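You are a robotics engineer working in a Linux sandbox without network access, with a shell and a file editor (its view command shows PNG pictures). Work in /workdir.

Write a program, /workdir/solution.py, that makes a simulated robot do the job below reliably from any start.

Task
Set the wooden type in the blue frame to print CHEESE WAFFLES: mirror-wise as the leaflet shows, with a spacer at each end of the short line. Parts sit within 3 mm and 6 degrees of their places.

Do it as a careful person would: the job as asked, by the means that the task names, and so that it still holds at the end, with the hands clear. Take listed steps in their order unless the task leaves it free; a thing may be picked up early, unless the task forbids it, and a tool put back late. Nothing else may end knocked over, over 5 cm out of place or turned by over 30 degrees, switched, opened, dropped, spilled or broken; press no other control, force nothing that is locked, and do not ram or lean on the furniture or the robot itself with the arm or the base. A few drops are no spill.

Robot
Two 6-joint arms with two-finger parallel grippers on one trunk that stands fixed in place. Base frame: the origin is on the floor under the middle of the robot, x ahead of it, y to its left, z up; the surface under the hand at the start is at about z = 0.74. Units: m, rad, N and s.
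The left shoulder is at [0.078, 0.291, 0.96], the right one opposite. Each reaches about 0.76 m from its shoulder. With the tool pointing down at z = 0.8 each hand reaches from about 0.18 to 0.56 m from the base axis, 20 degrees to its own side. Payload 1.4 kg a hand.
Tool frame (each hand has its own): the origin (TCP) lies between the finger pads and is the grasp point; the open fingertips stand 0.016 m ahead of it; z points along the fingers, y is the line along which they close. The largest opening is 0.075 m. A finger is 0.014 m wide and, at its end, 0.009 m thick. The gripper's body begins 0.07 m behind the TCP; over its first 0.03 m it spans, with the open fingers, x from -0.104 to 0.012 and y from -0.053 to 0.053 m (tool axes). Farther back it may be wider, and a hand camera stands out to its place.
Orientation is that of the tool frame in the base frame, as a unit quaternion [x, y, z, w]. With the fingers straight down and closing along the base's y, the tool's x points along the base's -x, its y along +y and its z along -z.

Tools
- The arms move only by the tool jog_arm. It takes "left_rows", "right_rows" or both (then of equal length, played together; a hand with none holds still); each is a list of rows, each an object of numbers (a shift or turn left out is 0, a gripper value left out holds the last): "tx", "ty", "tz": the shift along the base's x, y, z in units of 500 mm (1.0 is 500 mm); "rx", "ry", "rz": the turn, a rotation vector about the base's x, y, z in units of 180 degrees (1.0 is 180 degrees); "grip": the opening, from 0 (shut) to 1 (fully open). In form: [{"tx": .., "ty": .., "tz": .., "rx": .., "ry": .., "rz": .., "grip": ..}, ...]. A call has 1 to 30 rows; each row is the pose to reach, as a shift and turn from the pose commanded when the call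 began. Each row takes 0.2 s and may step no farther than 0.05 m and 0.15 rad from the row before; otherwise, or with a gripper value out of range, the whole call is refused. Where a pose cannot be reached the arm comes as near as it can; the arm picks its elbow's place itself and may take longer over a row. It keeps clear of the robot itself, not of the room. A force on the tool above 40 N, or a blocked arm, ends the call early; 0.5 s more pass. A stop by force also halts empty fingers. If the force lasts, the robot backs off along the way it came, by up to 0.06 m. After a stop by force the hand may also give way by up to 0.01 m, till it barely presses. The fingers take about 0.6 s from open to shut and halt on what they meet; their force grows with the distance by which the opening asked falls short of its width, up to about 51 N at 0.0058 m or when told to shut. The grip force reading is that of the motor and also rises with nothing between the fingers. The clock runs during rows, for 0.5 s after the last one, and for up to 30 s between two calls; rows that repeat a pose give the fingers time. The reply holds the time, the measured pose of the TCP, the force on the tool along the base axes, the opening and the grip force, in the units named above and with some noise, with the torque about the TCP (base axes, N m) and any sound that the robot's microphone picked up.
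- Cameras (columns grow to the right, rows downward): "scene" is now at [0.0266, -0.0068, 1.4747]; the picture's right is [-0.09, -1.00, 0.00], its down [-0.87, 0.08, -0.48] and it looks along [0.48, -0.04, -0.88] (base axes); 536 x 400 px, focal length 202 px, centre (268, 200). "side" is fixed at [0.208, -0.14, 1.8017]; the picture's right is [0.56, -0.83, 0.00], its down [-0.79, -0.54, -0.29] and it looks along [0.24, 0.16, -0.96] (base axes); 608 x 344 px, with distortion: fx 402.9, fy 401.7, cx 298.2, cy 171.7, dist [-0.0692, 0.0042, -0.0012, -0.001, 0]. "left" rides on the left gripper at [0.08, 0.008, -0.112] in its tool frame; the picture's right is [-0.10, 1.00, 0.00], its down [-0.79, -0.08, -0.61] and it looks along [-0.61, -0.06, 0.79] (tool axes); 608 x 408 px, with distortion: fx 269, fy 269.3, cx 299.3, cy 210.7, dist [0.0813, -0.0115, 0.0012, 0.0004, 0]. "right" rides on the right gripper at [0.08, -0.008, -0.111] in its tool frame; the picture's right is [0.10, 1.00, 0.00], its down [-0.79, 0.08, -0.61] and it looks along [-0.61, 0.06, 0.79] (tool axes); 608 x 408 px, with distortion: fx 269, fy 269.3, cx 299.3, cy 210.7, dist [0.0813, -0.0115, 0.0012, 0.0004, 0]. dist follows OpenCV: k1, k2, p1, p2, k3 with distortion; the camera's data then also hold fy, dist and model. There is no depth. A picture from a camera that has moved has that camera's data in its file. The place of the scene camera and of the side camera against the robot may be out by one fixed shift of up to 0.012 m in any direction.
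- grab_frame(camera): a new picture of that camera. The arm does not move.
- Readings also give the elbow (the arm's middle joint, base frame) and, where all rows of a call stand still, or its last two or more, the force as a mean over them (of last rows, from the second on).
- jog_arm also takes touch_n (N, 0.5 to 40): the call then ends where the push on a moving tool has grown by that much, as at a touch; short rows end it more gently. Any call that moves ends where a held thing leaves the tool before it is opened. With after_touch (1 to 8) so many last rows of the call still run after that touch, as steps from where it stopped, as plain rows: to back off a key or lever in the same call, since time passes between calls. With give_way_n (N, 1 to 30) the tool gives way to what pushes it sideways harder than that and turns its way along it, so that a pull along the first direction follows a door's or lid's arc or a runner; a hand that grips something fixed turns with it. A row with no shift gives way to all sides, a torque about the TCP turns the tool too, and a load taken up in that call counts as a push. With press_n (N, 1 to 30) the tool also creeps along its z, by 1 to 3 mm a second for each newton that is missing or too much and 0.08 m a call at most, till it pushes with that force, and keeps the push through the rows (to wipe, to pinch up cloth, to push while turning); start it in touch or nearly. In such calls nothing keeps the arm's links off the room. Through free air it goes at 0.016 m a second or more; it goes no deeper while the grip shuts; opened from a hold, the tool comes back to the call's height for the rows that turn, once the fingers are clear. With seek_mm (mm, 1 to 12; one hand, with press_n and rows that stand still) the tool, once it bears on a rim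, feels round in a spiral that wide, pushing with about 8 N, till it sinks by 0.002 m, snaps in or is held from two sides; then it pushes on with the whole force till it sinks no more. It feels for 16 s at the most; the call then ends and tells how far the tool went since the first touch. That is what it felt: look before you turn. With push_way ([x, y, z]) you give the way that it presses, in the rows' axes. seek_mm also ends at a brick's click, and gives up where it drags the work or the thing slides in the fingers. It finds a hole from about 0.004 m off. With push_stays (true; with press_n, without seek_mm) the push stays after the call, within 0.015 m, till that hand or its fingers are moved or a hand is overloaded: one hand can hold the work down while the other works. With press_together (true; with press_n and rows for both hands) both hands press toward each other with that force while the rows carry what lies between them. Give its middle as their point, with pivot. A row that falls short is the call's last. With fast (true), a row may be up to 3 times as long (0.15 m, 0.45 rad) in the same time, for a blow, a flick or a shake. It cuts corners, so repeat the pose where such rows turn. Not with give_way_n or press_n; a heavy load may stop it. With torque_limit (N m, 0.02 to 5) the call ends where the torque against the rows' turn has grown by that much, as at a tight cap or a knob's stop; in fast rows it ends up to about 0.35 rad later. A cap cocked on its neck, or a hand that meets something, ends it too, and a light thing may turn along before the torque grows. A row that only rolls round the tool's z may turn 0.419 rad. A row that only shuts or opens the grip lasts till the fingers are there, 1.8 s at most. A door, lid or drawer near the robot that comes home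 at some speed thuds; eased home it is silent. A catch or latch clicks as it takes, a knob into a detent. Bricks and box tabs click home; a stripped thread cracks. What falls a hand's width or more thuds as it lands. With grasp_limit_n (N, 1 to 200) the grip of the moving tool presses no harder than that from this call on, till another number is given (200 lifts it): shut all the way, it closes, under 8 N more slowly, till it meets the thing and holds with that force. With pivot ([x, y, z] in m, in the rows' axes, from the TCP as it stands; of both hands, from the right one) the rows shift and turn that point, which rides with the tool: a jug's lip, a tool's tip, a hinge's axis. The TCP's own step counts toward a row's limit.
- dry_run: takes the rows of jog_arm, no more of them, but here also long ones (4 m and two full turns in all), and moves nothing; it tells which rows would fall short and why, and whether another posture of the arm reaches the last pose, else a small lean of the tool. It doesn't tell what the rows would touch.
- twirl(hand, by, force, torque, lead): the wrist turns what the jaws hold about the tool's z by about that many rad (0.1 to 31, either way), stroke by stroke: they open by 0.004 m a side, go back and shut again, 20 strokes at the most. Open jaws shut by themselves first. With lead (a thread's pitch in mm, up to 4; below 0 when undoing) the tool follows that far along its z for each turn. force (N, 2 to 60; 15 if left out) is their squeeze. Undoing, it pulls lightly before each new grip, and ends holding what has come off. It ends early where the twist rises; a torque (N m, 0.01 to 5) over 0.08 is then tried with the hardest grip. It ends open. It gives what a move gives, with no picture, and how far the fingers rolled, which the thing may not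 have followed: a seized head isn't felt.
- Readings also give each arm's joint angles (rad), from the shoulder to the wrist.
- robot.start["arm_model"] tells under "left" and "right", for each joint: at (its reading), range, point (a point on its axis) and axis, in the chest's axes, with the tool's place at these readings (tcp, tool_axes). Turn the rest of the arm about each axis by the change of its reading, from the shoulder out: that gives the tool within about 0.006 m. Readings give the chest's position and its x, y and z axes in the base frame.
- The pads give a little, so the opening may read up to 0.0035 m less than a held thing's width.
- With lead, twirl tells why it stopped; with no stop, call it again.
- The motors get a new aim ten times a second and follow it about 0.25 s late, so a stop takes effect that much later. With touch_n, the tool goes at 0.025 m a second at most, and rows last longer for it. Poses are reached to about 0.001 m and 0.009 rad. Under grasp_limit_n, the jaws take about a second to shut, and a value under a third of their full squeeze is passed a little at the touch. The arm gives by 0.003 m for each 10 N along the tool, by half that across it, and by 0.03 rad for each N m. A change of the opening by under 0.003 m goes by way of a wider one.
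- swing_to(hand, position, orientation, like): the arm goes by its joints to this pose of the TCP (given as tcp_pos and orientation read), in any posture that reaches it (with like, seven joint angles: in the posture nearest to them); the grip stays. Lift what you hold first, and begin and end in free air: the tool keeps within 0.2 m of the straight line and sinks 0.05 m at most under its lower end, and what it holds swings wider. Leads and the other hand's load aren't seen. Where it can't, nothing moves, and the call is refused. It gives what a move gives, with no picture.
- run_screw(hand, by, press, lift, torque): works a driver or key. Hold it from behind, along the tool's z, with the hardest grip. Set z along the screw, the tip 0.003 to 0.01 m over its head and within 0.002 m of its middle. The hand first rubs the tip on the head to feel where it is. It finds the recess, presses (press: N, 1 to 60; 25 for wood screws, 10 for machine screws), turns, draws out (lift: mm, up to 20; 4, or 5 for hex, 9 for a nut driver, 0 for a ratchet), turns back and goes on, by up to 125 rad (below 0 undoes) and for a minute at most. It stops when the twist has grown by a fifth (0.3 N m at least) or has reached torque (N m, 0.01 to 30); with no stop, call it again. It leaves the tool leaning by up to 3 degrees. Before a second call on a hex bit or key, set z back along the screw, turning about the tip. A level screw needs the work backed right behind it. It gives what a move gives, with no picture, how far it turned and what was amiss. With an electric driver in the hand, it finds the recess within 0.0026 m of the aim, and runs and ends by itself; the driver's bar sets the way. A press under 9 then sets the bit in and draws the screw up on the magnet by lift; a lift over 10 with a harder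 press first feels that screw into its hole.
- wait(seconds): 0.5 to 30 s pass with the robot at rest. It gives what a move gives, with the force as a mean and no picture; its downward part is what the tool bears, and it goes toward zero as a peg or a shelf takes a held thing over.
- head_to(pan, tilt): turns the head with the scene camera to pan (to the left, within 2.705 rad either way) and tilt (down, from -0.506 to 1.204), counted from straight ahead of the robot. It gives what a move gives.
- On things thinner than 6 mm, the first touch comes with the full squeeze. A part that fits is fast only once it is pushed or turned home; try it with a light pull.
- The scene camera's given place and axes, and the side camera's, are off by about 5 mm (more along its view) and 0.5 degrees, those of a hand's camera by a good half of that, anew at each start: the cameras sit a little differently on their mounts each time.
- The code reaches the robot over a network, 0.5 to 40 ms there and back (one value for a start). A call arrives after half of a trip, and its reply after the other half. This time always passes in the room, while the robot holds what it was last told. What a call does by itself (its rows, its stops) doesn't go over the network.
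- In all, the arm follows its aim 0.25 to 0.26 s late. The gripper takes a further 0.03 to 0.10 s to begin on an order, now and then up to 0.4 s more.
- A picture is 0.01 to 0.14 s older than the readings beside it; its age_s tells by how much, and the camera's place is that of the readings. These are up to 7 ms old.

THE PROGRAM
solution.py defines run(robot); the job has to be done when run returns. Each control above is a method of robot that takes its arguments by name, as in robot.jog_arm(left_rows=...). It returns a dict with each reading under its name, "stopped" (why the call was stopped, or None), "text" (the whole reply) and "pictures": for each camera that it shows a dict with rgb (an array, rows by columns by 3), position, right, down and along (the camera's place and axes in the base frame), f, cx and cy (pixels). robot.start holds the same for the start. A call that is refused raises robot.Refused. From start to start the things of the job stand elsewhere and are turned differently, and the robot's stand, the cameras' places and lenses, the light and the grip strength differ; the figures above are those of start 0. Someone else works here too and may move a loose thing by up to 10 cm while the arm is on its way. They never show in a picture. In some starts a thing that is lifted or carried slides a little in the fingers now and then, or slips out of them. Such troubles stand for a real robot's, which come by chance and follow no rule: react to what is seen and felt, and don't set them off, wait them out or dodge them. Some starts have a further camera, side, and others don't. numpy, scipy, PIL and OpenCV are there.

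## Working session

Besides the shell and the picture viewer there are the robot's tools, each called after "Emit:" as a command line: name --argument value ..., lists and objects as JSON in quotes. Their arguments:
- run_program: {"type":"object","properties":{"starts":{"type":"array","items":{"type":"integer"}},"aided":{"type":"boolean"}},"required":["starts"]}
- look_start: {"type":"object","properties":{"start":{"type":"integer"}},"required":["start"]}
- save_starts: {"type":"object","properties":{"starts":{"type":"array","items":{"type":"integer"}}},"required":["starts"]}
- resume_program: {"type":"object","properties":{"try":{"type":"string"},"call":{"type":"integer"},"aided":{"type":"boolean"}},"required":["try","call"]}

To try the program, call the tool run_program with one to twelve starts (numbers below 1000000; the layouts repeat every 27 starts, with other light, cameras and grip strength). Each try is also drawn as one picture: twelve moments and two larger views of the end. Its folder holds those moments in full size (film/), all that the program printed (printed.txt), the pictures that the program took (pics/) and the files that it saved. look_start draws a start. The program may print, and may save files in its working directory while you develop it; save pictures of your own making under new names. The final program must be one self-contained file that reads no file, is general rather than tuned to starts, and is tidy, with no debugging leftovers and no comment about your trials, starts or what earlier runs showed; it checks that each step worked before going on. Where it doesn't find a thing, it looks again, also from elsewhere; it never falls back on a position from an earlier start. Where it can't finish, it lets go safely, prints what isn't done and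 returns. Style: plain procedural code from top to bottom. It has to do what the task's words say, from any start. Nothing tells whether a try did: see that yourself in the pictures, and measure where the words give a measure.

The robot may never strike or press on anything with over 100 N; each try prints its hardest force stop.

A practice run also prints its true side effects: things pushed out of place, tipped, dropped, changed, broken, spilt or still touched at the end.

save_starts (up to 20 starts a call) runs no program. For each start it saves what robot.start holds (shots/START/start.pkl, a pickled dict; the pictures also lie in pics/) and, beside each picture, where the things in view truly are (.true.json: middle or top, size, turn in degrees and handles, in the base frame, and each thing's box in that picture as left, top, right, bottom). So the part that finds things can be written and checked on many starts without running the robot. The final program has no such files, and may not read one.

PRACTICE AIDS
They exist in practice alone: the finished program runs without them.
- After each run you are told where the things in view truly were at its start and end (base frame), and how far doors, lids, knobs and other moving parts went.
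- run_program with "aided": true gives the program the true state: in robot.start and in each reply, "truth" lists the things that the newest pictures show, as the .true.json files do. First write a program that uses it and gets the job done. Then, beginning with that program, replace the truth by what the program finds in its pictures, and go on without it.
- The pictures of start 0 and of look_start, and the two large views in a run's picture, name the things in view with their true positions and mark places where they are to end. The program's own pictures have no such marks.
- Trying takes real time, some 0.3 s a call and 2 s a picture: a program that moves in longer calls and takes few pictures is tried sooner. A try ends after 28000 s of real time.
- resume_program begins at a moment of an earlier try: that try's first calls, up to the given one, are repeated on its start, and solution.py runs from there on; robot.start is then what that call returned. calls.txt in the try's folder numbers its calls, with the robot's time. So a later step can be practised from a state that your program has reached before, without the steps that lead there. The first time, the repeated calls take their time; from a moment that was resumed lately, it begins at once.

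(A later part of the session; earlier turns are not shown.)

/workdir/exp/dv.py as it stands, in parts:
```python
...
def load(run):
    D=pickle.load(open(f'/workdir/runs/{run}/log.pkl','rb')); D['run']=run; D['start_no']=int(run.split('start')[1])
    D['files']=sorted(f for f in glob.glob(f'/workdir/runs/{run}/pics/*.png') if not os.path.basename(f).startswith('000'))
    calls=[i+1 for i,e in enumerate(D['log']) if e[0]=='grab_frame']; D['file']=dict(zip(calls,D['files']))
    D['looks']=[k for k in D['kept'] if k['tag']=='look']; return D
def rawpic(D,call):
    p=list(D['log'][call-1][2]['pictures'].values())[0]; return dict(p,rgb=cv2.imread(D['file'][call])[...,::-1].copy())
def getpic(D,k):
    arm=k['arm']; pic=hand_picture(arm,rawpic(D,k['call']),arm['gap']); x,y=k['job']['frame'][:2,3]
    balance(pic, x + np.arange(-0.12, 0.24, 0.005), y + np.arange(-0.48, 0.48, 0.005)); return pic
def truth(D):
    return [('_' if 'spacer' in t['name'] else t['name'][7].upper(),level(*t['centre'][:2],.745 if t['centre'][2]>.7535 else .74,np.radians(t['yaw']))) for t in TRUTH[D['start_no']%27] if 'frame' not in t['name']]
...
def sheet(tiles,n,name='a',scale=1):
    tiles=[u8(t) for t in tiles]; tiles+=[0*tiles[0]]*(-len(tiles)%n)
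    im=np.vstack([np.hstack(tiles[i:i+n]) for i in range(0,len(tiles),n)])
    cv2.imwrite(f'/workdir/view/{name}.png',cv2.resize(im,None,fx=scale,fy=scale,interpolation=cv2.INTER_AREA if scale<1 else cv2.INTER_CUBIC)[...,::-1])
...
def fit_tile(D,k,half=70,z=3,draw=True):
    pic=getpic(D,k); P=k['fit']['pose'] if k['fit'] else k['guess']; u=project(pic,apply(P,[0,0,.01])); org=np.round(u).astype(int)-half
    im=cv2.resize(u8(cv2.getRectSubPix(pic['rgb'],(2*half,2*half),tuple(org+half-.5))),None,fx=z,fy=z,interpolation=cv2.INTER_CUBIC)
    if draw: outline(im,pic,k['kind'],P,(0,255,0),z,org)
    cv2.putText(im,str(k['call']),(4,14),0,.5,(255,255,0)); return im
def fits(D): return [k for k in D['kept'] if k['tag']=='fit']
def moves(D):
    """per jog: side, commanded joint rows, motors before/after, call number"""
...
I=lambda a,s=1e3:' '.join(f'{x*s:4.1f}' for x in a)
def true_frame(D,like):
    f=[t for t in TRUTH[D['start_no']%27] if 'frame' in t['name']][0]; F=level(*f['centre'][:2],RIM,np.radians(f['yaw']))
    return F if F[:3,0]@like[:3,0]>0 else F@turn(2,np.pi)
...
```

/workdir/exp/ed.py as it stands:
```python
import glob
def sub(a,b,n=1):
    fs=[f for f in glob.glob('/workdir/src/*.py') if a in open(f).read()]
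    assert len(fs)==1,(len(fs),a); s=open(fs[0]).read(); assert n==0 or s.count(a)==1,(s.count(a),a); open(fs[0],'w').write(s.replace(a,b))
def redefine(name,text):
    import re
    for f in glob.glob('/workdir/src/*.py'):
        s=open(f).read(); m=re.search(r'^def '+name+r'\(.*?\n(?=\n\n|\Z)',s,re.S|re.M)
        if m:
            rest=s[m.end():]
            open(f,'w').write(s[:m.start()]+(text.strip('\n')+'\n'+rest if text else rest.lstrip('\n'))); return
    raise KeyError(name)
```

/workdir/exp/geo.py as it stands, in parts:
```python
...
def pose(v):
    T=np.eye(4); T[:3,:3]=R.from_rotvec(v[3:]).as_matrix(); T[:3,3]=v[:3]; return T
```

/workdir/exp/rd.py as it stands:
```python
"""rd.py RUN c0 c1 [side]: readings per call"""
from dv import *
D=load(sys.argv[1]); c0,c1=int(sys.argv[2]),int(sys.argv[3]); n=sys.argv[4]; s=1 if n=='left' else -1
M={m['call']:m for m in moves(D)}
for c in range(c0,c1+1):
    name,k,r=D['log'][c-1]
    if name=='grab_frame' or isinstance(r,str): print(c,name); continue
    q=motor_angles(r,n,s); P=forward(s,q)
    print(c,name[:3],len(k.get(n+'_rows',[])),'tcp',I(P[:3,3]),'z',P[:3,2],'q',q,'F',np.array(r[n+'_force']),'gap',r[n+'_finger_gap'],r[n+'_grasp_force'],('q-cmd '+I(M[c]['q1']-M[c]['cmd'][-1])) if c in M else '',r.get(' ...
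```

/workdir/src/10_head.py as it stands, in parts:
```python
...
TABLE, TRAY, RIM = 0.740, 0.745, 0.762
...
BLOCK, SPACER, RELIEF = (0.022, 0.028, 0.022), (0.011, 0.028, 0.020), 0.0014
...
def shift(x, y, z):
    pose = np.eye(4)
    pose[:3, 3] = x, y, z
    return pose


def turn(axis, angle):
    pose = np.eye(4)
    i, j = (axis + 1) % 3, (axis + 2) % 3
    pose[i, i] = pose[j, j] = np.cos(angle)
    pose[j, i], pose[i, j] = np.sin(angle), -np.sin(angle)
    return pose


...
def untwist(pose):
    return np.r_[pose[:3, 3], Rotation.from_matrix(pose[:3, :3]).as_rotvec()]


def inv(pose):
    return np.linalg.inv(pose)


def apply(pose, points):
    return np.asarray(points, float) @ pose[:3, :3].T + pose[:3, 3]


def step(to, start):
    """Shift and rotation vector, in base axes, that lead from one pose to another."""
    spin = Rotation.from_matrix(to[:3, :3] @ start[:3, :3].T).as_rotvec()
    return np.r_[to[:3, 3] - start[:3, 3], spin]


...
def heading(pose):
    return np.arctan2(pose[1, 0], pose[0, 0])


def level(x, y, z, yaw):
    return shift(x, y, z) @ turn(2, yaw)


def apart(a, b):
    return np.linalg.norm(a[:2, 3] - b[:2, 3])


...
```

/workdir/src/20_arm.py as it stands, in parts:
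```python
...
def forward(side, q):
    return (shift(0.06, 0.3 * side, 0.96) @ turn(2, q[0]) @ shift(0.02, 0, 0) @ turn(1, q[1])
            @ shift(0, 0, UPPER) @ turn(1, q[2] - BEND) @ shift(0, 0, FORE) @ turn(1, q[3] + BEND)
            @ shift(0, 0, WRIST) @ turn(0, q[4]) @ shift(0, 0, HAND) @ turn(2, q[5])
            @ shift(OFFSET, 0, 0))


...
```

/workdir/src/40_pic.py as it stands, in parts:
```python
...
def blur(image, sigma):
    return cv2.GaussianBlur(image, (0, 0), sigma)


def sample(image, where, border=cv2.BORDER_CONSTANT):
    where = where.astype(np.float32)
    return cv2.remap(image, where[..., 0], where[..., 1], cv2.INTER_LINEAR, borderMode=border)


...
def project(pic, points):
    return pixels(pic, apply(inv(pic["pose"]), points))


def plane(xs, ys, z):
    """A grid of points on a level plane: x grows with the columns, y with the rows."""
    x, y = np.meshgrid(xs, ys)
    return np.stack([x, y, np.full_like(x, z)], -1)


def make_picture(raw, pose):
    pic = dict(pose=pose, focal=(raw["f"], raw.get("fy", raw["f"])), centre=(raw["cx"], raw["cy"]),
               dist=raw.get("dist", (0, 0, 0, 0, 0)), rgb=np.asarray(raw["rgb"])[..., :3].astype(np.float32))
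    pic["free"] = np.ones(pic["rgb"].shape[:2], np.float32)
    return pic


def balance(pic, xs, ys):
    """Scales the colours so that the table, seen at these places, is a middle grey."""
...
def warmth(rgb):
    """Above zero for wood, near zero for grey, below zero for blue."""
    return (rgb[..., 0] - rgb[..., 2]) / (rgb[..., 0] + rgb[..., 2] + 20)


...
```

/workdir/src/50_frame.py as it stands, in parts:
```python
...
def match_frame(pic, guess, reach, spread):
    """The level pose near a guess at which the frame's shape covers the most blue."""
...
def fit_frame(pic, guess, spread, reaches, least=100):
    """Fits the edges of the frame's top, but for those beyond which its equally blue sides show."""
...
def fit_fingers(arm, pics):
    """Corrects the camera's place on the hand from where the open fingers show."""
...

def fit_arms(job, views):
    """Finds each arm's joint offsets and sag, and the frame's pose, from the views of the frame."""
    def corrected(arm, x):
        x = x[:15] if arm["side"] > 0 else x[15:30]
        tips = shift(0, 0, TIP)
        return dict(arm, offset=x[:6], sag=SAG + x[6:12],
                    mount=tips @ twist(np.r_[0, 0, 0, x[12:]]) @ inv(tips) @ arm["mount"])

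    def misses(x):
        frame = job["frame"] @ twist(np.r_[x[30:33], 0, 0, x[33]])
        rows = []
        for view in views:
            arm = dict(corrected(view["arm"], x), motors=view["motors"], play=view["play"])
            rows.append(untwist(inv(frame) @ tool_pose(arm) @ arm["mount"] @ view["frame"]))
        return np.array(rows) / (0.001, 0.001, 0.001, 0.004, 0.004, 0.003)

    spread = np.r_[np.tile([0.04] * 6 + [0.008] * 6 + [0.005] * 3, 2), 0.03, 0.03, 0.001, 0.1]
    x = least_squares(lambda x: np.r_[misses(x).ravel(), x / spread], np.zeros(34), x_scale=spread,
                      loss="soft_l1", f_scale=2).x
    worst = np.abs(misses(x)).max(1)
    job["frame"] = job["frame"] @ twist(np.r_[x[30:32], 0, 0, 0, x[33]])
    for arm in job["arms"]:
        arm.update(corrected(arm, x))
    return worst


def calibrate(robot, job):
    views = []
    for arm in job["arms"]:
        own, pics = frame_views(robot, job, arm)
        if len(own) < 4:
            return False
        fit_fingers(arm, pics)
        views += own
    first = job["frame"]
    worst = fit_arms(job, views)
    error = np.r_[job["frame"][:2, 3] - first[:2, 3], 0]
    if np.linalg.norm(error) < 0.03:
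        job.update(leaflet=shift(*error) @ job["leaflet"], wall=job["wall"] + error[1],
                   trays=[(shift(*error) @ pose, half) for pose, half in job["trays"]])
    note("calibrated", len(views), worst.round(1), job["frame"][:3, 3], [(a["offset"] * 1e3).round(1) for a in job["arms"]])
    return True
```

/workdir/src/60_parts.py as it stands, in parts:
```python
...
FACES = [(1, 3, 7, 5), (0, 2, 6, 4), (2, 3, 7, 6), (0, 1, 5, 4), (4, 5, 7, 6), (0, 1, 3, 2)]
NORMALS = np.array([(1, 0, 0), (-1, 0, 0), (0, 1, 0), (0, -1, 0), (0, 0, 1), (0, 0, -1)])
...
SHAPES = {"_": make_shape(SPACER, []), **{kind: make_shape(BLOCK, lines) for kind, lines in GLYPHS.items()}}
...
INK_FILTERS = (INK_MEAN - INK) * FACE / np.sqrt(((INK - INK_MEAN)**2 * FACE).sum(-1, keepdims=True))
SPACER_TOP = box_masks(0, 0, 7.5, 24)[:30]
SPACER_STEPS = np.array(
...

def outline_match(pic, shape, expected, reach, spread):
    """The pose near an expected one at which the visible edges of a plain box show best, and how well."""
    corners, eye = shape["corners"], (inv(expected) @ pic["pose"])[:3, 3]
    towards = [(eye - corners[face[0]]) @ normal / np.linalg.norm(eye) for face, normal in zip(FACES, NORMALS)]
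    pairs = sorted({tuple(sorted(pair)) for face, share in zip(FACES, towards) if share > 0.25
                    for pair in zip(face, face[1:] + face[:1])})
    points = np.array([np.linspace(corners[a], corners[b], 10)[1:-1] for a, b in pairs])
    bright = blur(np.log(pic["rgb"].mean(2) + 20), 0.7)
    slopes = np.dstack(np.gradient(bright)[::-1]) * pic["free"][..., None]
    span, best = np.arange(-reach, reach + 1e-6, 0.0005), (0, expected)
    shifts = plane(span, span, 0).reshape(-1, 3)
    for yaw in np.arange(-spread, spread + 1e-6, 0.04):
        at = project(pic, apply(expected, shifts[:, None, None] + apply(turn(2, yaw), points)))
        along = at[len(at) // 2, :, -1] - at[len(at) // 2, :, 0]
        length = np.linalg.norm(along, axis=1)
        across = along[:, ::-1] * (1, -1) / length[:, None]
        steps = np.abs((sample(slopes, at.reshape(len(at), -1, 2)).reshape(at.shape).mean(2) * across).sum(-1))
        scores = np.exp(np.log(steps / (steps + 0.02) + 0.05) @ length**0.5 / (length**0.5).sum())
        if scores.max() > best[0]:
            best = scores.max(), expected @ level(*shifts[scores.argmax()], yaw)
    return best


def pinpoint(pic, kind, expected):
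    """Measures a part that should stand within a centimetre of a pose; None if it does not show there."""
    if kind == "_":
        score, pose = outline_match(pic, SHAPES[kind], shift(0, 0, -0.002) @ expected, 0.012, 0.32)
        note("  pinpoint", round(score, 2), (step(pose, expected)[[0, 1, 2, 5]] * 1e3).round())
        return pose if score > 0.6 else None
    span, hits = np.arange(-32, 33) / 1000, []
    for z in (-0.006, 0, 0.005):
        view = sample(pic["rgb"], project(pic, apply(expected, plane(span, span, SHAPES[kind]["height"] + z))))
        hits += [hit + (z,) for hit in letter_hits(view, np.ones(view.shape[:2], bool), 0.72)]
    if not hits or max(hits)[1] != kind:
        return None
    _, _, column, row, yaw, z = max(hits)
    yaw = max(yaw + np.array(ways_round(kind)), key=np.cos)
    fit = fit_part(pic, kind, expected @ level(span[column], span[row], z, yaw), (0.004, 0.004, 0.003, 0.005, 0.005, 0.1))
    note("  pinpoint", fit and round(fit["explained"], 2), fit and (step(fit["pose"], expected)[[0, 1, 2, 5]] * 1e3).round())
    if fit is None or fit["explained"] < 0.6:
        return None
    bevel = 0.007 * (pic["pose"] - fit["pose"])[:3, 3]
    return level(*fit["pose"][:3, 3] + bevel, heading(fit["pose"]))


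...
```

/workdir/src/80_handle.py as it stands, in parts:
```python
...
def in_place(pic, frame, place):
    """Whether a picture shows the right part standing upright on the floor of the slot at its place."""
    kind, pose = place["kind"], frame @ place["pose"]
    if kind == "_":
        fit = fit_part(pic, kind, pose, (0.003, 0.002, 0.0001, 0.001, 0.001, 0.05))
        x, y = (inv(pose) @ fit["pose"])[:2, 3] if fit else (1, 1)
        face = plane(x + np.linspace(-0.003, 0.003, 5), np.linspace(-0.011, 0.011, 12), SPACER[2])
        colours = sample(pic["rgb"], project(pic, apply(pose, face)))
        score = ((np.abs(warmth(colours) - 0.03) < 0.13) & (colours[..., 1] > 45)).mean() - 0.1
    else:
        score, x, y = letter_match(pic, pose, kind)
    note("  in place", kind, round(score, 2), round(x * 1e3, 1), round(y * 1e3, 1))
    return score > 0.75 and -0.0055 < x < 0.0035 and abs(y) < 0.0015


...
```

View /workdir/view/a.png

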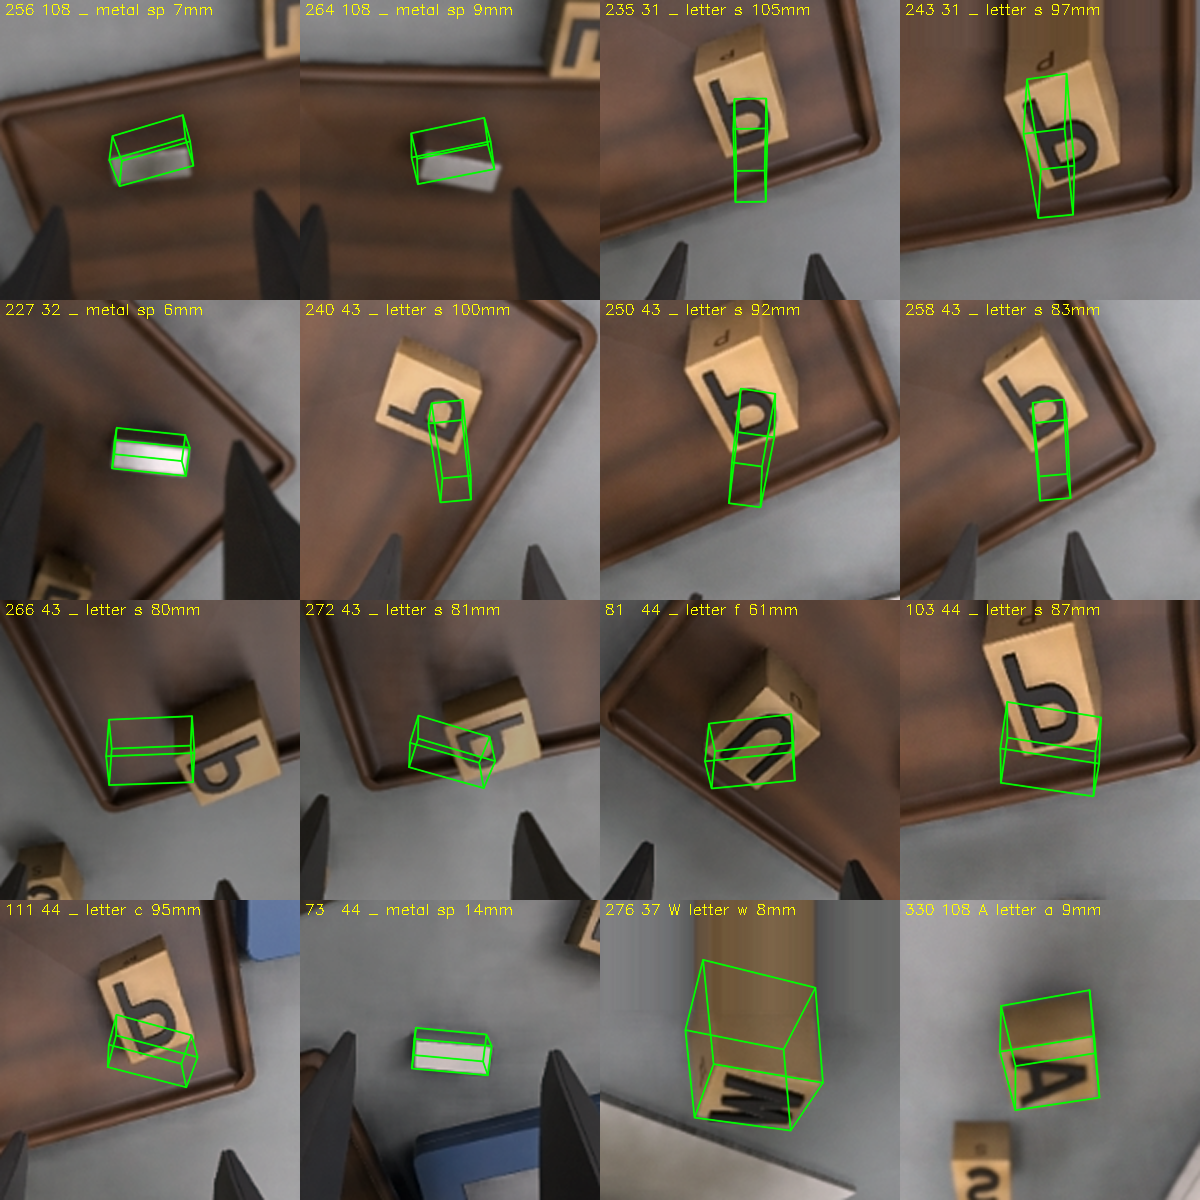

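```bash
cd /workdir/exp; for s in 31 43 44; do grep -E "map|PLAN _" ../runs/016_start$s/notes.txt | cut -c1-200 | head -9; done; python3 - <<'E'
from dv import *
for s in (31,43,44):
    D=load(f'016_start{s}'); last=None
    for k in D['kept']:
        if 'job' in k:
            cur=[(I(p['pose'][:2,3]),round(p['score'],2)) for p in k['job']['parts'] if p['kind']=='_']
            if cur!=last and k['call']<260: print(s,k['call'],k['tag'],cur)
            last=cur
E
```

```text
[70 113s] map F0.95 H0.91 P0.96 E0.90 C0.97 S0.91 L0.91 _0.63 _0.82 O0.93 E0.93 W0.92 A0.91 E0.91 _0.90 E0.92 U0.88 F0.91
[70 113s] PLAN _ right True 0.4065 9.0 0.0
[229 416s] PLAN _ right False 2.4226 0.0 0.0
[231 422s] PLAN _ right False 1.936 -11.0 0.0
[233 430s] PLAN _ right False 2.2917 -11.0 0.0
[241 447s] PLAN _ right False 2.8893 -32.0 0.0
[249 462s] PLAN _ right True 1.8918 -16.0 0.0
[257 481s] map P0.97 S0.93 F0.92
[257 481s] PLAN _ left False 7.6316 -53.0 -0.7
[70 116s] map C0.93 S0.97 E0.95 _0.63 S0.94 P0.94 E0.91 _0.97 H0.96 A0.94 F0.92 L0.95 F0.91 E0.88 W0.93 _0.87 E0.92 U0.92 O0.96
[70 116s] PLAN _ left False 1.5504 -11.0 0.0
[82 140s] PLAN _ right True 0.4446 17.0 0.0
[238 431s] PLAN _ right False 2.3069 0.0 0.0
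[246 448s] PLAN _ right False 1.8069 -11.0 0.0
[248 456s] PLAN _ right False 2.3447 -23.0 0.0
[256 474s] PLAN _ right False 2.8142 0.0 0.0
[264 491s] PLAN _ right True 3.2865 -16.0 0.0
[270 507s] PLAN _ right True 2.7188 0.0 0.0
[70 114s] map L0.93 F0.92 C0.92 _0.92 S0.92 H0.93 _0.64 E0.93 S0.96 P0.96 E0.91 E0.95 _0.64 O0.97 F0.96 U0.93 E0.94 _0.92 A0.97 W0.91
[70 114s] PLAN _ right True 0.7362 17.0 0.0
[77 128s] PLAN _ right True 1.1089 -16.0 0.0
[79 146s] PLAN _ right True 0.546 -16.0 0.0
[87 160s] PLAN _ right True 0.994 -24.0 0.0
[100 180s] map U0.94 E0.94 F0.98 O0.93 A0.93 W0.91 S0.84
[100 180s] PLAN _ right True 0.5305 -24.0 0.0
[109 198s] PLAN _ right True 0.35 0.0 0.0
[117 211s] PLAN _ left False 1.1265 0.0 0.0
31 6 look []
31 70 map [('475.0 -218.2', 0.63), ('683.2 306.8', 0.82), ('285.3 -15.4', 0.9)]
31 73 fit [('475.0 -218.2', 0.63), ('683.2 306.8', 0.82), ('284.6 -17.1', 1.2)]
31 81 look [('475.0 -218.2', 0.63), ('683.2 306.8', 0.82)]
31 231 fit [('683.2 306.8', 0.82)]
31 233 look [('683.2 306.8', 0.82), ('474.2 -211.4', 1.3)]
31 233 fit [('683.2 306.8', 0.82)]
31 235 look [('683.2 306.8', 0.82), ('476.9 -206.2', 1.3)]
31 235 fit [('683.2 306.8', 0.82)]
31 243 look [('683.2 306.8', 0.82), ('477.7 -203.8', 1.3)]
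31 243 fit [('683.2 306.8', 0.82)]
31 251 look [('683.2 306.8', 0.82), ('466.4 -199.7', 1.3)]
31 251 fit [('683.2 306.8', 0.82)]
31 257 map [('683.2 306.8', 0.5)]
43 6 look []
43 70 map [('440.7 -298.0', 0.63), ('227.4 -310.6', 0.97), ('500.5 147.1', 0.87)]
43 72 fit [('440.7 -298.0', 0.63), ('227.4 -310.6', 0.97)]
43 85 look [('440.7 -298.0', 0.63), ('227.4 -310.6', 0.97), ('343.8 93.1', 1)]
43 85 fit [('440.7 -298.0', 0.63), ('227.4 -310.6', 0.97), ('342.6 94.3', 1.27)]
43 93 look [('440.7 -298.0', 0.63), ('227.4 -310.6', 0.97)]
43 240 fit [('227.4 -310.6', 0.97)]
43 248 look [('227.4 -310.6', 0.97), ('431.3 -294.0', 1.3)]
43 248 fit [('227.4 -310.6', 0.97)]
43 250 look [('227.4 -310.6', 0.97), ('430.4 -282.3', 1.3)]
43 250 fit [('227.4 -310.6', 0.97)]
43 258 look [('227.4 -310.6', 0.97), ('432.4 -283.8', 1.3)]
43 258 fit [('227.4 -310.6', 0.97)]
44 6 look []
44 70 map [('271.0 -238.0', 0.92), ('453.2 -310.0', 0.64), ('435.1 46.5', 0.64), ('306.4 273.9', 0.92)]
44 73 fit [('453.2 -310.0', 0.64), ('435.1 46.5', 0.64), ('306.4 273.9', 0.92), ('273.0 -237.1', 1.23)]
44 79 look [('453.2 -310.0', 0.64), ('435.1 46.5', 0.64), ('306.4 273.9', 0.92), ('273.9 -237.6', 1.3)]
44 79 fit [('453.2 -310.0', 0.64), ('306.4 273.9', 0.92), ('273.9 -237.6', 1.3)]
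44 81 look [('453.2 -310.0', 0.64), ('306.4 273.9', 0.92), ('273.9 -237.6', 1.3), ('421.7 48.2', 1.3)]
44 81 fit [('453.2 -310.0', 0.64), ('306.4 273.9', 0.92), ('273.9 -237.6', 1.3)]
44 89 look [('453.2 -310.0', 0.64), ('306.4 273.9', 0.92), ('273.9 -237.6', 1.3), ('426.6 51.7', 1.3)]
44 89 fit [('453.2 -310.0', 0.64), ('306.4 273.9', 0.92), ('273.9 -237.6', 1.3)]
44 100 map [('453.2 -310.0', 0.5), ('306.4 273.9', 0.5), ('273.9 -237.6', 0.5)]
44 103 fit [('306.4 273.9', 0.5), ('273.9 -237.6', 0.5)]
44 111 look [('306.4 273.9', 0.5), ('273.9 -237.6', 0.5), ('449.5 -321.4', 1.3)]
44 111 fit [('306.4 273.9', 0.5), ('273.9 -237.6', 0.5)]
44 120 look [('306.4 273.9', 0.5), ('273.9 -237.6', 0.5), ('442.6 -309.8', 1.3)]
44 120 fit [('273.9 -237.6', 0.5), ('442.6 -309.8', 1.3), ('302.9 270.0', 1.13)]
44 127 look [('273.9 -237.6', 0.5), ('442.6 -309.8', 1.3)]
44 133 look [('273.9 -237.6', 0.5), ('442.6 -309.8', 1.3), ('393.2 -40.8', 1)]
44 133 fit [('273.9 -237.6', 0.5), ('442.6 -309.8', 1.3), ('395.5 -40.3', 1.09)]
44 141 look [('273.9 -237.6', 0.5), ('442.6 -309.8', 1.3)]
```

```bash
cd /workdir; PYTHONPATH=exp python3 - <<'E'
from ed import *
redefine('outline_match','''
def metal_share(pic, points):
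    """The share of each set of points, along the last axis but one, that shows as bare metal."""
    colours = sample(pic["rgb"], project(pic, points))
    return ((np.abs(warmth(colours) - 0.03) < 0.13) & (colours[..., 1] > 45)).mean(-1)


def match_spacer(pic, expected):
    """The pose near an expected one at which a spacer's metal top and visible edges show best, and how well."""
    corners, eye = SHAPES["_"]["corners"], (inv(expected) @ pic["pose"])[:3, 3]
    towards = [(eye - corners[face[0]]) @ normal / np.linalg.norm(eye) for face, normal in zip(FACES, NORMALS)]
    pairs = sorted({tuple(sorted(pair)) for face, share in zip(FACES, towards) if share > 0.25
                    for pair in zip(face, face[1:] + face[:1])})
    points = np.array([np.linspace(corners[a], corners[b], 10)[1:-1] for a, b in pairs])
    on_top = np.array([a >= 4 for a, _ in pairs])
    bright = blur(np.log(pic["rgb"].mean(2) + 20), 0.7)
    slopes = np.dstack(np.gradient(bright)[::-1]) * pic["free"][..., None]
    span, best = np.arange(-0.012, 0.0121, 0.0005), (0, expected)
    shifts = plane(span, span, 0).reshape(-1, 1, 3)
    for yaw in np.arange(-0.32, 0.321, 0.04):
        at = project(pic, apply(expected, shifts[:, None] + apply(turn(2, yaw), points)))
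        along = at[len(at) // 2, :, -1] - at[len(at) // 2, :, 0]
        length = np.linalg.norm(along, axis=1)
        across, weights = along[:, ::-1] * (1, -1) / length[:, None], length**0.5 * (0.5 + 0.5 * on_top)
        steps = np.abs((sample(slopes, at.reshape(len(at), -1, 2)).reshape(at.shape).mean(2) * across).sum(-1))
        scores = np.exp(np.log(steps / (steps + 0.02) + 0.05) @ weights / weights.sum())
        scores *= metal_share(pic, apply(expected, shifts + apply(turn(2, yaw), SPACER_FACE)))**2
        if scores.max() > best[0]:
            best = scores.max(), expected @ level(*shifts[scores.argmax(), 0], yaw)
    return best
''')
sub('''outline_match(pic, SHAPES[kind], shift(0, 0, -0.002) @ expected, 0.012, 0.32)''','''match_spacer(pic, shift(0, 0, -0.002) @ expected)''')
sub('''SPACER_TOP = box_masks''','''SPACER_FACE = plane(np.linspace(-0.003, 0.003, 3), np.linspace(-0.011, 0.011, 8), SPACER[2]).reshape(-1, 3)
SPACER_TOP = box_masks''')
sub('''        face = plane(x + np.linspace(-0.003, 0.003, 5), np.linspace(-0.011, 0.011, 12), SPACER[2])
        colours = sample(pic["rgb"], project(pic, apply(pose, face)))
        score = ((np.abs(warmth(colours) - 0.03) < 0.13) & (colours[..., 1] > 45)).mean() - 0.1
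''','''        score = metal_share(pic, apply(pose, SPACER_FACE + (x, 0, 0))[None])[0] - 0.1
''')
E
cd exp; cat > p6.py <<'E'
from dv import *
T=[]
for r in sorted(glob.glob('../runs/016*')):
    D=load(os.path.basename(r))
    for k in fits(D):
        if k['stage']=='hover' and k['kind']=='_':
            s,P=match_spacer(getpic(D,k),shift(0,0,-.002)@k['guess'])
            tr=[t for t in D['log'][k['call']-1][2].get('truth',[]) if 'spacer' in t['name']]
            d=min([np.linalg.norm(np.array(t['centre'][:2])-k['guess'][:2,3]) for t in tr],default=1)
            k['fit']=dict(pose=P); im=fit_tile(D,k,half=38,z=2); cv2.putText(im,f"{r[17:]} {s:.2f} {'OK' if d<.025 else 'ph'}",(4,146),0,.45,(255,255,0)); T.append(im)
sheet(T,10)
E
python3 p6.py
```

```text
(no output)
```

View /workdir/view/a.png

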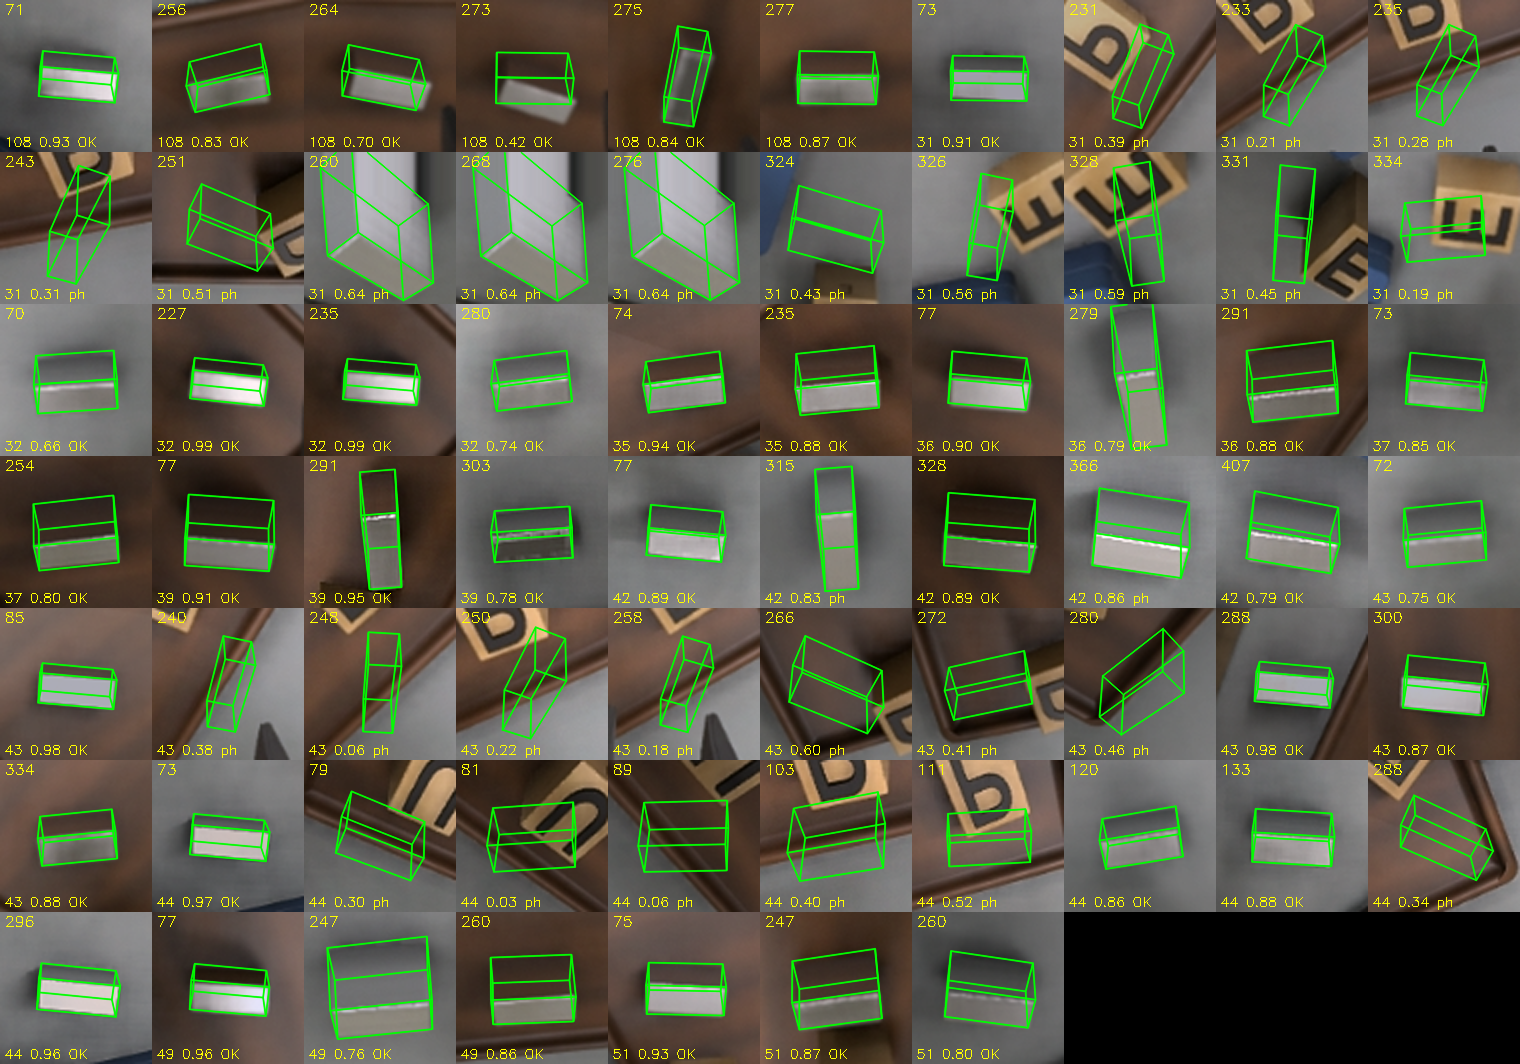

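```bash
cd /workdir/exp; cat > mp.py <<'E'
from dv import *
for r in [r for a in sys.argv[1:] for r in sorted(glob.glob(f'../runs/{a}*'))]:
    D=load(os.path.basename(r)); k=[k for k in D['kept'] if k['tag']=='map'][0]; job=k['job']; F=true_frame(D,job['frame'])
    E=[];P=[]
    for kind,T in truth(D):
        c=[p for p in job['parts'] if p['kind']==kind]
        if c:
            p=min(c,key=lambda p:apart(p['pose'],T)); e=(p['pose']-T)[:2,3]
            if np.linalg.norm(e)<.05: E.append(e); P.append(T[:2,3])
    E=np.array(E); P=np.array(P); f0=D['looks'][0]['job']['frame']; n=np.linalg.norm(E-(job['frame']-F)[:2,3],axis=1)
    print(r[8:],'scene',I((f0-F)[:2,3]),'cal',I((job['frame']-F)[:2,3]),'yaw %.1f'%np.degrees(heading(inv(F)@job['frame'])),len(E),'L',I(E[P[:,1]>.1].mean(0)),'R',I(E[P[:,1]<-.2].mean(0)),'rel max %.0f at'%(n.max()*1e3),P[n.argmax()],'med %.0f'%(np.median(n)*1e3))
E
python3 mp.py 016
```

```text
016_start108 scene -12.0  1.0 cal -0.1 -8.0 yaw -1.1 15 L  4.7 -6.1 R -5.0 -13.4 rel max 11 at [ 0.54 -0.38] med 7
016_start31 scene -11.0  4.0 cal  1.3 -15.1 yaw -2.6 14 L 15.1 -13.9 R -11.3 -18.7 rel max 23 at [0.32 0.38] med 12
016_start32 scene -5.0 -4.0 cal  6.9 -3.0 yaw -0.8 15 L  9.5 -0.8 R  5.5 -6.1 rel max 6 at [ 0.4  -0.26] med 3
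016_start35 scene -11.0 -5.0 cal 10.3 -4.2 yaw -0.8 15 L 12.7 -4.7 R -0.4 -10.9 rel max 15 at [ 0.56 -0.23] med 4
016_start36 scene -9.0  0.0 cal  5.8 -4.1 yaw -0.9 15 L  6.8 -2.0 R  0.5 -10.0 rel max 12 at [ 0.61 -0.46] med 5
016_start37 scene  0.0 -2.0 cal  0.8  1.0 yaw 0.7 15 L -1.0  2.9 R  2.7 -0.2 rel max 4 at [0.41 0.27] med 3
016_start39 scene 14.0  1.0 cal -3.7  5.1 yaw 1.3 15 L -7.6  2.9 R  0.2  3.3 rel max 6 at [ 0.45 -0.21] med 4
016_start42 scene  2.0  1.0 cal -1.9 -19.1 yaw -1.9 15 L 13.4 -18.5 R -11.3 -24.2 rel max 23 at [ 0.71 -0.48] med 9
016_start43 scene -1.0 -5.0 cal  1.8  1.1 yaw 0.8 15 L -5.9  6.1 R  3.9  0.4 rel max 12 at [0.51 0.14] med 3
016_start44 scene -5.0 -1.0 cal 11.2 12.2 yaw 3.2 15 L -6.8 25.4 R 15.4 13.7 rel max 27 at [0.63 0.14] med 9
016_start49 scene  4.0  1.0 cal  3.3  6.7 yaw 0.2 15 L -2.9 10.5 R  4.4  3.3 rel max 11 at [0.67 0.25] med 3
016_start51 scene -3.0  8.0 cal  0.1 -4.4 yaw -0.3 15 L  1.5  0.0 R -5.8 -8.7 rel max 11 at [ 0.62 -0.37] med 6
```

```bash
cd /workdir/exp; cat > c1.py <<'E'
from dv import *
OUT={}
for r in sorted(glob.glob('../runs/01[56]*')):
    D=load(os.path.basename(r)); call=[i+1 for i,e in enumerate(D['log']) if e[0]=='grab_frame'][0]
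    raw=rawpic(D,call); pose=shift(*raw["position"]); pose[:3,:3]=Rotation.from_matrix(np.array([raw["right"], raw["down"], raw["along"]]).T).as_matrix()
    pic=make_picture(raw,pose); balance(pic, np.arange(0.35, 0.7, 0.005), np.arange(-0.45, 0.45, 0.005))
    f0=D['looks'][0]['job']['frame']; F=true_frame(D,f0)
    fit=fit_frame(pic,f0,(.004,.004,.0001,.0001,.0001,.03),(2,2,2),45); f1=pic['pose']@fit['pose'] if fit else f0
    f2=match_frame(pic,f0,.012,.0)[1]
    print(r[8:],I((f0-F)[:2,3]),'%.1f'%np.degrees(heading(inv(F)@f0)),'|',fit and (round(fit['share'],2),fit['count']),I((f1-F)[:2,3]),'%.1f'%np.degrees(heading(inv(F)@f1)))
    views=[];arms=[]
    for side in (1,-1):
        L=[k for k in D['looks'] if k['arm']['side']==side and not k['arm']['offset'].any()]
        arm=dict(L[0]['arm']); pics=[getpic(D,k) for k in L]
        for k,p in zip(L,pics):
            g=match_frame(p,f0,.12,.3)[1]; ft=fit_frame(p,g,[0.03] * 3 + [0.1] * 3, (14, 9, 6, 4, 3, 3))
            if ft: views.append(dict(arm=arm,motors=k['arm']['motors'],play=k['arm']['play'],frame=ft['pose']))
        fit_fingers(arm,pics); arms.append(arm)
    OUT[D['run']]=dict(views=views,arms=arms,f0=f0,f1=f1,F=F)
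pickle.dump(OUT,open('cal.pkl','wb'))
E
python3 c1.py
```

```text
015_start0 12.0  7.0 -1.0 | (1.0, 406) 14.2  7.5 -0.0
015_start1 -9.0 -4.0 0.4 | (1.0, 356) -6.8 -3.0 -0.1
015_start13 -9.0 -6.0 0.4 | (0.98, 399) -6.0 -5.1 -0.2
015_start17 -5.0  5.0 0.5 | (0.97, 346) -4.5  5.5 0.9
015_start24  3.0 -4.0 0.8 | (0.99, 355)  5.8 -4.7 0.3
015_start5  4.0  8.0 -1.2 | (1.0, 356)  7.1  8.1 -0.0
015_start8 -14.0  7.0 -0.6 | (1.0, 406) -11.5  5.8 -0.6
015_start9 15.0  6.0 -3.6 | (1.0, 406) 17.2  5.8 -0.2
016_start108 -12.0  1.0 -1.0 | (1.0, 406) -8.8  1.8 -0.2
016_start31 -11.0  4.0 -0.5 | (1.0, 356) -9.1  3.6 0.1
016_start32 -5.0 -4.0 -1.2 | (1.0, 356) -5.2 -2.5 -0.1
016_start35 -11.0 -5.0 -0.6 | (1.0, 405) -8.1 -3.8 0.1
016_start36 -9.0  0.0 -3.6 | (1.0, 406) -5.7 -1.3 -0.4
016_start37  0.0 -2.0 1.8 | (1.0, 406)  1.7 -1.2 0.7
016_start39 14.0  1.0 -0.1 | (1.0, 356) 15.5  2.1 0.7
016_start42  2.0  1.0 2.4 | (0.83, 335)  4.5  0.7 0.1
016_start43 -1.0 -5.0 -0.2 | (1.0, 356)  0.5 -6.9 -0.3
016_start44 -5.0 -1.0 0.5 | (0.81, 335) -3.0 -0.7 0.3
016_start49  4.0  1.0 0.6 | (1.0, 356)  6.3 -1.0 0.1
016_start51 -3.0  8.0 0.8 | (1.0, 356) -0.7  7.6 -0.2
```

```bash
cd /workdir/exp; cat > c2.py <<'E'
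import dv
from dv import *
import copy
src=open('../src/50_frame.py').read(); body=src[src.index('def fit_arms'):src.index('def calibrate')]
for pr in ("0.03, 0.03, 0.001, 0.1","0.008, 0.005, 0.001, 0.007","0.005, 0.003, 0.001, 0.004"):
    exec(body.replace("0.03, 0.03, 0.001, 0.1",pr)); R=[];W=[]
    for run,c in pickle.load(open('cal.pkl','rb')).items():
        f=c['f1']; job=dict(frame=level(*f[:2,3],RIM,heading(f)),arms=c['arms']); w=fit_arms(job,c['views'])
        R.append(np.r_[(job['frame']-c['F'])[:2,3]*1e3,np.degrees(heading(inv(c['F'])@job['frame']))]); W.append(w.mean())
    R=np.array(R); print(pr,'mean',R.mean(0),'std',R.std(0),'max',np.abs(R).max(0),np.mean(W))
E
python3 c2.py
```

```text
0.03, 0.03, 0.001, 0.1 mean [ 3.58 -1.97 -0.19] std [4.64 7.25 1.33] max [11.87 19.15  3.22] 1.7699176332715794
0.008, 0.005, 0.001, 0.007 mean [ 3.58 -1.6  -0.13] std [4.44 6.26 1.16] max [11.44 16.48  2.86] 1.7760446270116048
0.005, 0.003, 0.001, 0.004 mean [ 3.58 -1.25 -0.07] std [4.28 5.4  1.01] max [11.03 14.06  2.56] 1.7928409412229598
```

```bash
cd /workdir/exp; cat > k1.py <<'E'
from dv import *
def jac(side,q):
    P=forward(side,q); return np.array([step(forward(side,q+d*1e-5),P)/1e-5 for d in np.eye(6)]).T
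for r in ['016_start42','016_start49','016_start108','016_start32','016_start36']:
    D=load(r); X=[];Y=[]
    for m in moves(D):
        o=D['log'][m['call']-1][2]; n='left' if m['side']>0 else 'right'
        if m['q1'][1]>-.5 and m['q1'][2]>.9 and np.abs(m['cmd'][-1]-m['q1']).max()<.15:
            X.append(m['cmd'][-1]-m['q1']); Y.append(jac(m['side'],m['q1']).T@np.r_[o[n+'_force'],o[n+'_moment']])
    X=np.array(X);Y=np.array(Y)
    print(r,len(X),'kp',np.array([-np.polyfit(X[:,j],Y[:,j],1)[0] for j in range(6)]),'corr',np.array([np.corrcoef(X[:,j],Y[:,j])[0,1] for j in range(6)]))
E
python3 k1.py; cat > y1.py <<'E'
from dv import *
R=[]
for run in [os.path.basename(r) for r in sorted(glob.glob('/workdir/runs/016*'))]:
    D=load(run); K=[k for k in D['kept'] if k['tag'] in('fit','in')]; o=[]
    for i,k in enumerate(K):
        if k['tag']=='in':
            a=K[i-1]; T=[t for t in D['log'][a['call']-1][2].get('truth',[]) if 'frame' not in t['name'] and t['centre'][2]>.775]
            if not T: continue
            t=T[0]; F=true_frame(D,a['frame']); e=np.degrees(heading(inv(a['frame'])@a['guess']))
            b=(t['yaw']-np.degrees(heading(F))-e+90)%180-90
            hf=np.degrees(untwist(inv(a['guess'])@a['fit']['pose'])[3:]) if a['fit'] else np.zeros(3)
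            tl=np.degrees(np.arccos((inv(a['frame'])@a['guess'])[2,2]))
            R.append((b,hf[2],k['entered'],t['tilt']-tl,hf[0]*-k['wall'],hf[1])); o.append(f"{a['arm']['name'][0]}{b:.1f}"+('' if k['entered'] else '!'))
    print(run[9:],' '.join(o))
R=np.array(R); print(R.mean(0),R.std(0)); print(np.corrcoef(R.T))
E
python3 y1.py
```

```text
016_start42 475 kp [ 47.89  12.95  96.34 -21.83   2.4    7.94] corr [-0.6  -0.29 -0.79  0.26 -0.17 -0.35]
016_start49 378 kp [ 49.43  16.83 103.19 -19.99   2.23   4.17] corr [-0.6  -0.34 -0.86  0.27 -0.13 -0.19]
016_start108 392 kp [26.92  5.55 32.67 -7.55  2.62  5.55] corr [-0.47 -0.14 -0.51  0.17 -0.26 -0.4 ]
016_start32 252 kp [57.99 11.33 58.8  -4.57  3.3   5.77] corr [-0.65 -0.27 -0.66  0.1  -0.21 -0.33]
016_start36 406 kp [ 47.65   9.38  55.2  -22.23   1.72   4.53] corr [-0.61 -0.21 -0.64  0.31 -0.12 -0.2 ]
108 r-0.8 r0.6 r0.4 r0.1 l-0.5 r0.5 l0.2 l1.2 r-0.1! r-0.5 r0.3 r1.1 l0.0 r0.9 l-0.7 r-0.1
31 r-1.1 r2.1 r-0.9 r0.5 l-0.2 r0.1 r-0.0
32 l-3.1 r0.1 r0.2 l-0.7 r0.4 r-1.0 l-0.8 r-0.2! r0.2! r0.0! l-3.6
35 l-1.0 r0.1 r0.8 l0.2 r-0.1 r-1.0 l0.1 l-0.5 l0.1 l0.2 l0.2 r0.8 r0.3 l-0.7 r-0.0
36 r2.2 r-0.5 r-0.5 r-0.2 r-0.6! r-1.0 r-0.3 l-0.7 l-2.7 r0.8 r-0.4! r-0.8 r0.2 l-0.5 r-0.7 l-0.4 r-1.0
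37 r1.9 r0.6 r0.6 r0.0 r0.8 r0.8 r-0.1 l-0.6
39 r-0.5 r1.1 r-0.7 l0.1 l0.1 l-0.1 l-0.3 l2.3 l-0.0 l-0.4 l-0.8 r0.7 l0.3 l-0.8 l1.0
42 r-0.3 r-0.0 r0.8 r0.8 r0.0 r-0.2! r0.1! r0.1! r5.2 r-0.0 r-4.0! r-4.1! r-3.9! r-2.2! r-2.2! r-2.2! r3.7 r0.8 r1.3 r0.6 r0.1 r-0.2 r0.9 r-0.1
43 r-0.2 r0.7 r0.9 l0.8 l0.2 r0.4 r-0.1 r1.0! r0.2! r0.2! l0.6 r0.6 r0.0 r0.1 r0.9 r1.0 r1.1 r0.1
44 r1.3 r1.3 r1.0 r1.0 r0.6 r0.8 r0.1 r0.6 r0.1 r1.6 r0.1 r0.8 r0.8 r1.1 r1.3 r0.8
49 r-5.6 r-0.1 r-0.4 r-0.1 r-0.2 r0.2 r-0.2 l2.2 r-0.1 r0.9 r0.3 r0.5 r-0.1 r-0.1! r-0.1! r0.1! l-0.0 r-0.8
51 r-1.8 r-0.2 r0.8 r0.9 r0.0 r0.7 r0.8 r0.7 r1.2 r-0.1 r-0.2 r0.1 r-1.1 r0.7 r0.8
[ 0.05  0.41  0.88  0.21 -0.04 -0.08] [1.19 1.36 0.32 0.59 0.72 2.23]
[[ 1.    0.19  0.28 -0.01 -0.02 -0.15]
 [ 0.19  1.   -0.13 -0.09  0.05  0.02]
 [ 0.28 -0.13  1.    0.05 -0.02 -0.01]
 [-0.01 -0.09  0.05  1.    0.29 -0.11]
 [-0.02  0.05 -0.02  0.29  1.   -0.1 ]
 [-0.15  0.02 -0.01 -0.11 -0.1   1.  ]]
```

```bash
cd /workdir/exp; cat > k2.py <<'E'
from dv import *
def jac(side,q):
    P=forward(side,q); return np.array([step(forward(side,q+d*1e-5),P)/1e-5 for d in np.eye(6)]).T
for r in ['016_start42','016_start49','016_start108','016_start32']:
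    D=load(r); A=[];Y=[];M=[];YM=[]
    for m in moves(D):
        o=D['log'][m['call']-1][2]; n='left' if m['side']>0 else 'right'
        if m['q1'][1]>-.5 and m['q1'][2]>1. and np.abs(m['cmd'][-1]-m['q1']).max()<.15:
            G=np.linalg.inv(jac(m['side'],m['q1']).T)*(m['cmd'][-1]-m['q1']); A.append(G[:3]); Y.append(o[n+'_force']); M.append(G[3:]); YM.append(o[n+'_moment'])
    for A,Y in ((A,Y),(M,YM)):
        A=np.vstack(A);Y=np.hstack(Y); A=np.c_[A,np.tile(np.eye(3),(len(A)//3,1))]; k=np.linalg.lstsq(A,Y,rcond=None)[0]; print(r,-k,'res',(A@k-Y).std(),Y.std())
E
python3 k2.py; python3 rd.py 016_start49 488 492 right
```

```text
016_start42 [57.3  44.17 26.04  6.73 -6.19  2.72  0.73  0.08 -0.2 ] res 1.9148816141008878 4.663146658153606
016_start42 [ 5.09 -0.13  0.69  1.36  3.22  5.    0.01 -0.01  0.01] res 0.04860173055685328 0.0845145792778199
016_start49 [50.41 38.42 31.98  5.36 -7.7   3.58 -1.04 -0.23 -0.43] res 1.683774599791685 4.4416738861790375
016_start49 [ 3.2  -0.43  0.73  1.36  2.98  4.41  0.01 -0.02 -0.  ] res 0.04906699787789313 0.08000192711599144
016_start108 [19.74 36.4   0.31  2.27  4.11  6.47  0.48 -0.53 -1.12] res 3.0870212102042123 4.311744438903777
016_start108 [-4.05 -0.27 -0.25  0.67  2.33  3.69  0.02 -0.02  0.01] res 0.06667962345903021 0.08435514544906747
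016_start32 [52.66 38.23 21.92 -0.81 13.16  5.87 -0.12 -0.22 -0.34] res 2.3385175227193544 4.045657164075541
016_start32 [ 2.3   0.4   0.15  0.3   2.12  3.54  0.01 -0.01  0.01] res 0.06724565145652096 0.08065424232025759
488 jog 10 tcp 461.8 -94.6 790.0 z [ 0.24  0.14 -0.96] q [ 0.57  0.66  1.78  0.42  0.01 -1.46] F [ 5.7  4.6 -2.3] gap 0.027 35.2 q-cmd  8.0 31.1 -17.7 20.9 10.3 13.2  
489 jog 9 tcp 461.0 -95.4 781.1 z [ 0.25  0.13 -0.96] q [ 0.58  0.68  1.79  0.39  0.02 -1.45] F [-1.9  0.5 11.2] gap 0.027 35.2 q-cmd  4.9 -54.6 -20.3 52.2 -6.5 -12.3  
490 jog 7 tcp 451.6 -98.4 783.6 z [ 0.28  0.15 -0.95] q [ 0.59  0.62  1.89  0.3   0.04 -1.45] F [ 6.8  3.3 -2.9] gap 0.027 34.7 q-cmd -5.8 22.3 -8.6 -18.0  2.2 -13.1  
491 jog 18 tcp 457.4 -97.4 778.6 z [-0.02  0.02 -1.  ] q [ 0.56  0.88  1.37  0.9  -0.03 -1.46] F [-10.1  -5.2   8.4] gap 0.027 35.0 q-cmd 12.0 -60.5 14.1 39.3 21.1 22.5  
492 jog 10 tcp 460.1 -89.5 802.3 z [-0.02  0.03 -1.  ] q [ 0.57  0.86  1.32  0.97 -0.04 -1.46] F [-0.1 -1.1 -3.3] gap 0.027 35.0 q-cmd -7.0 33.3 19.6 -12.3  8.1 11.1  
```

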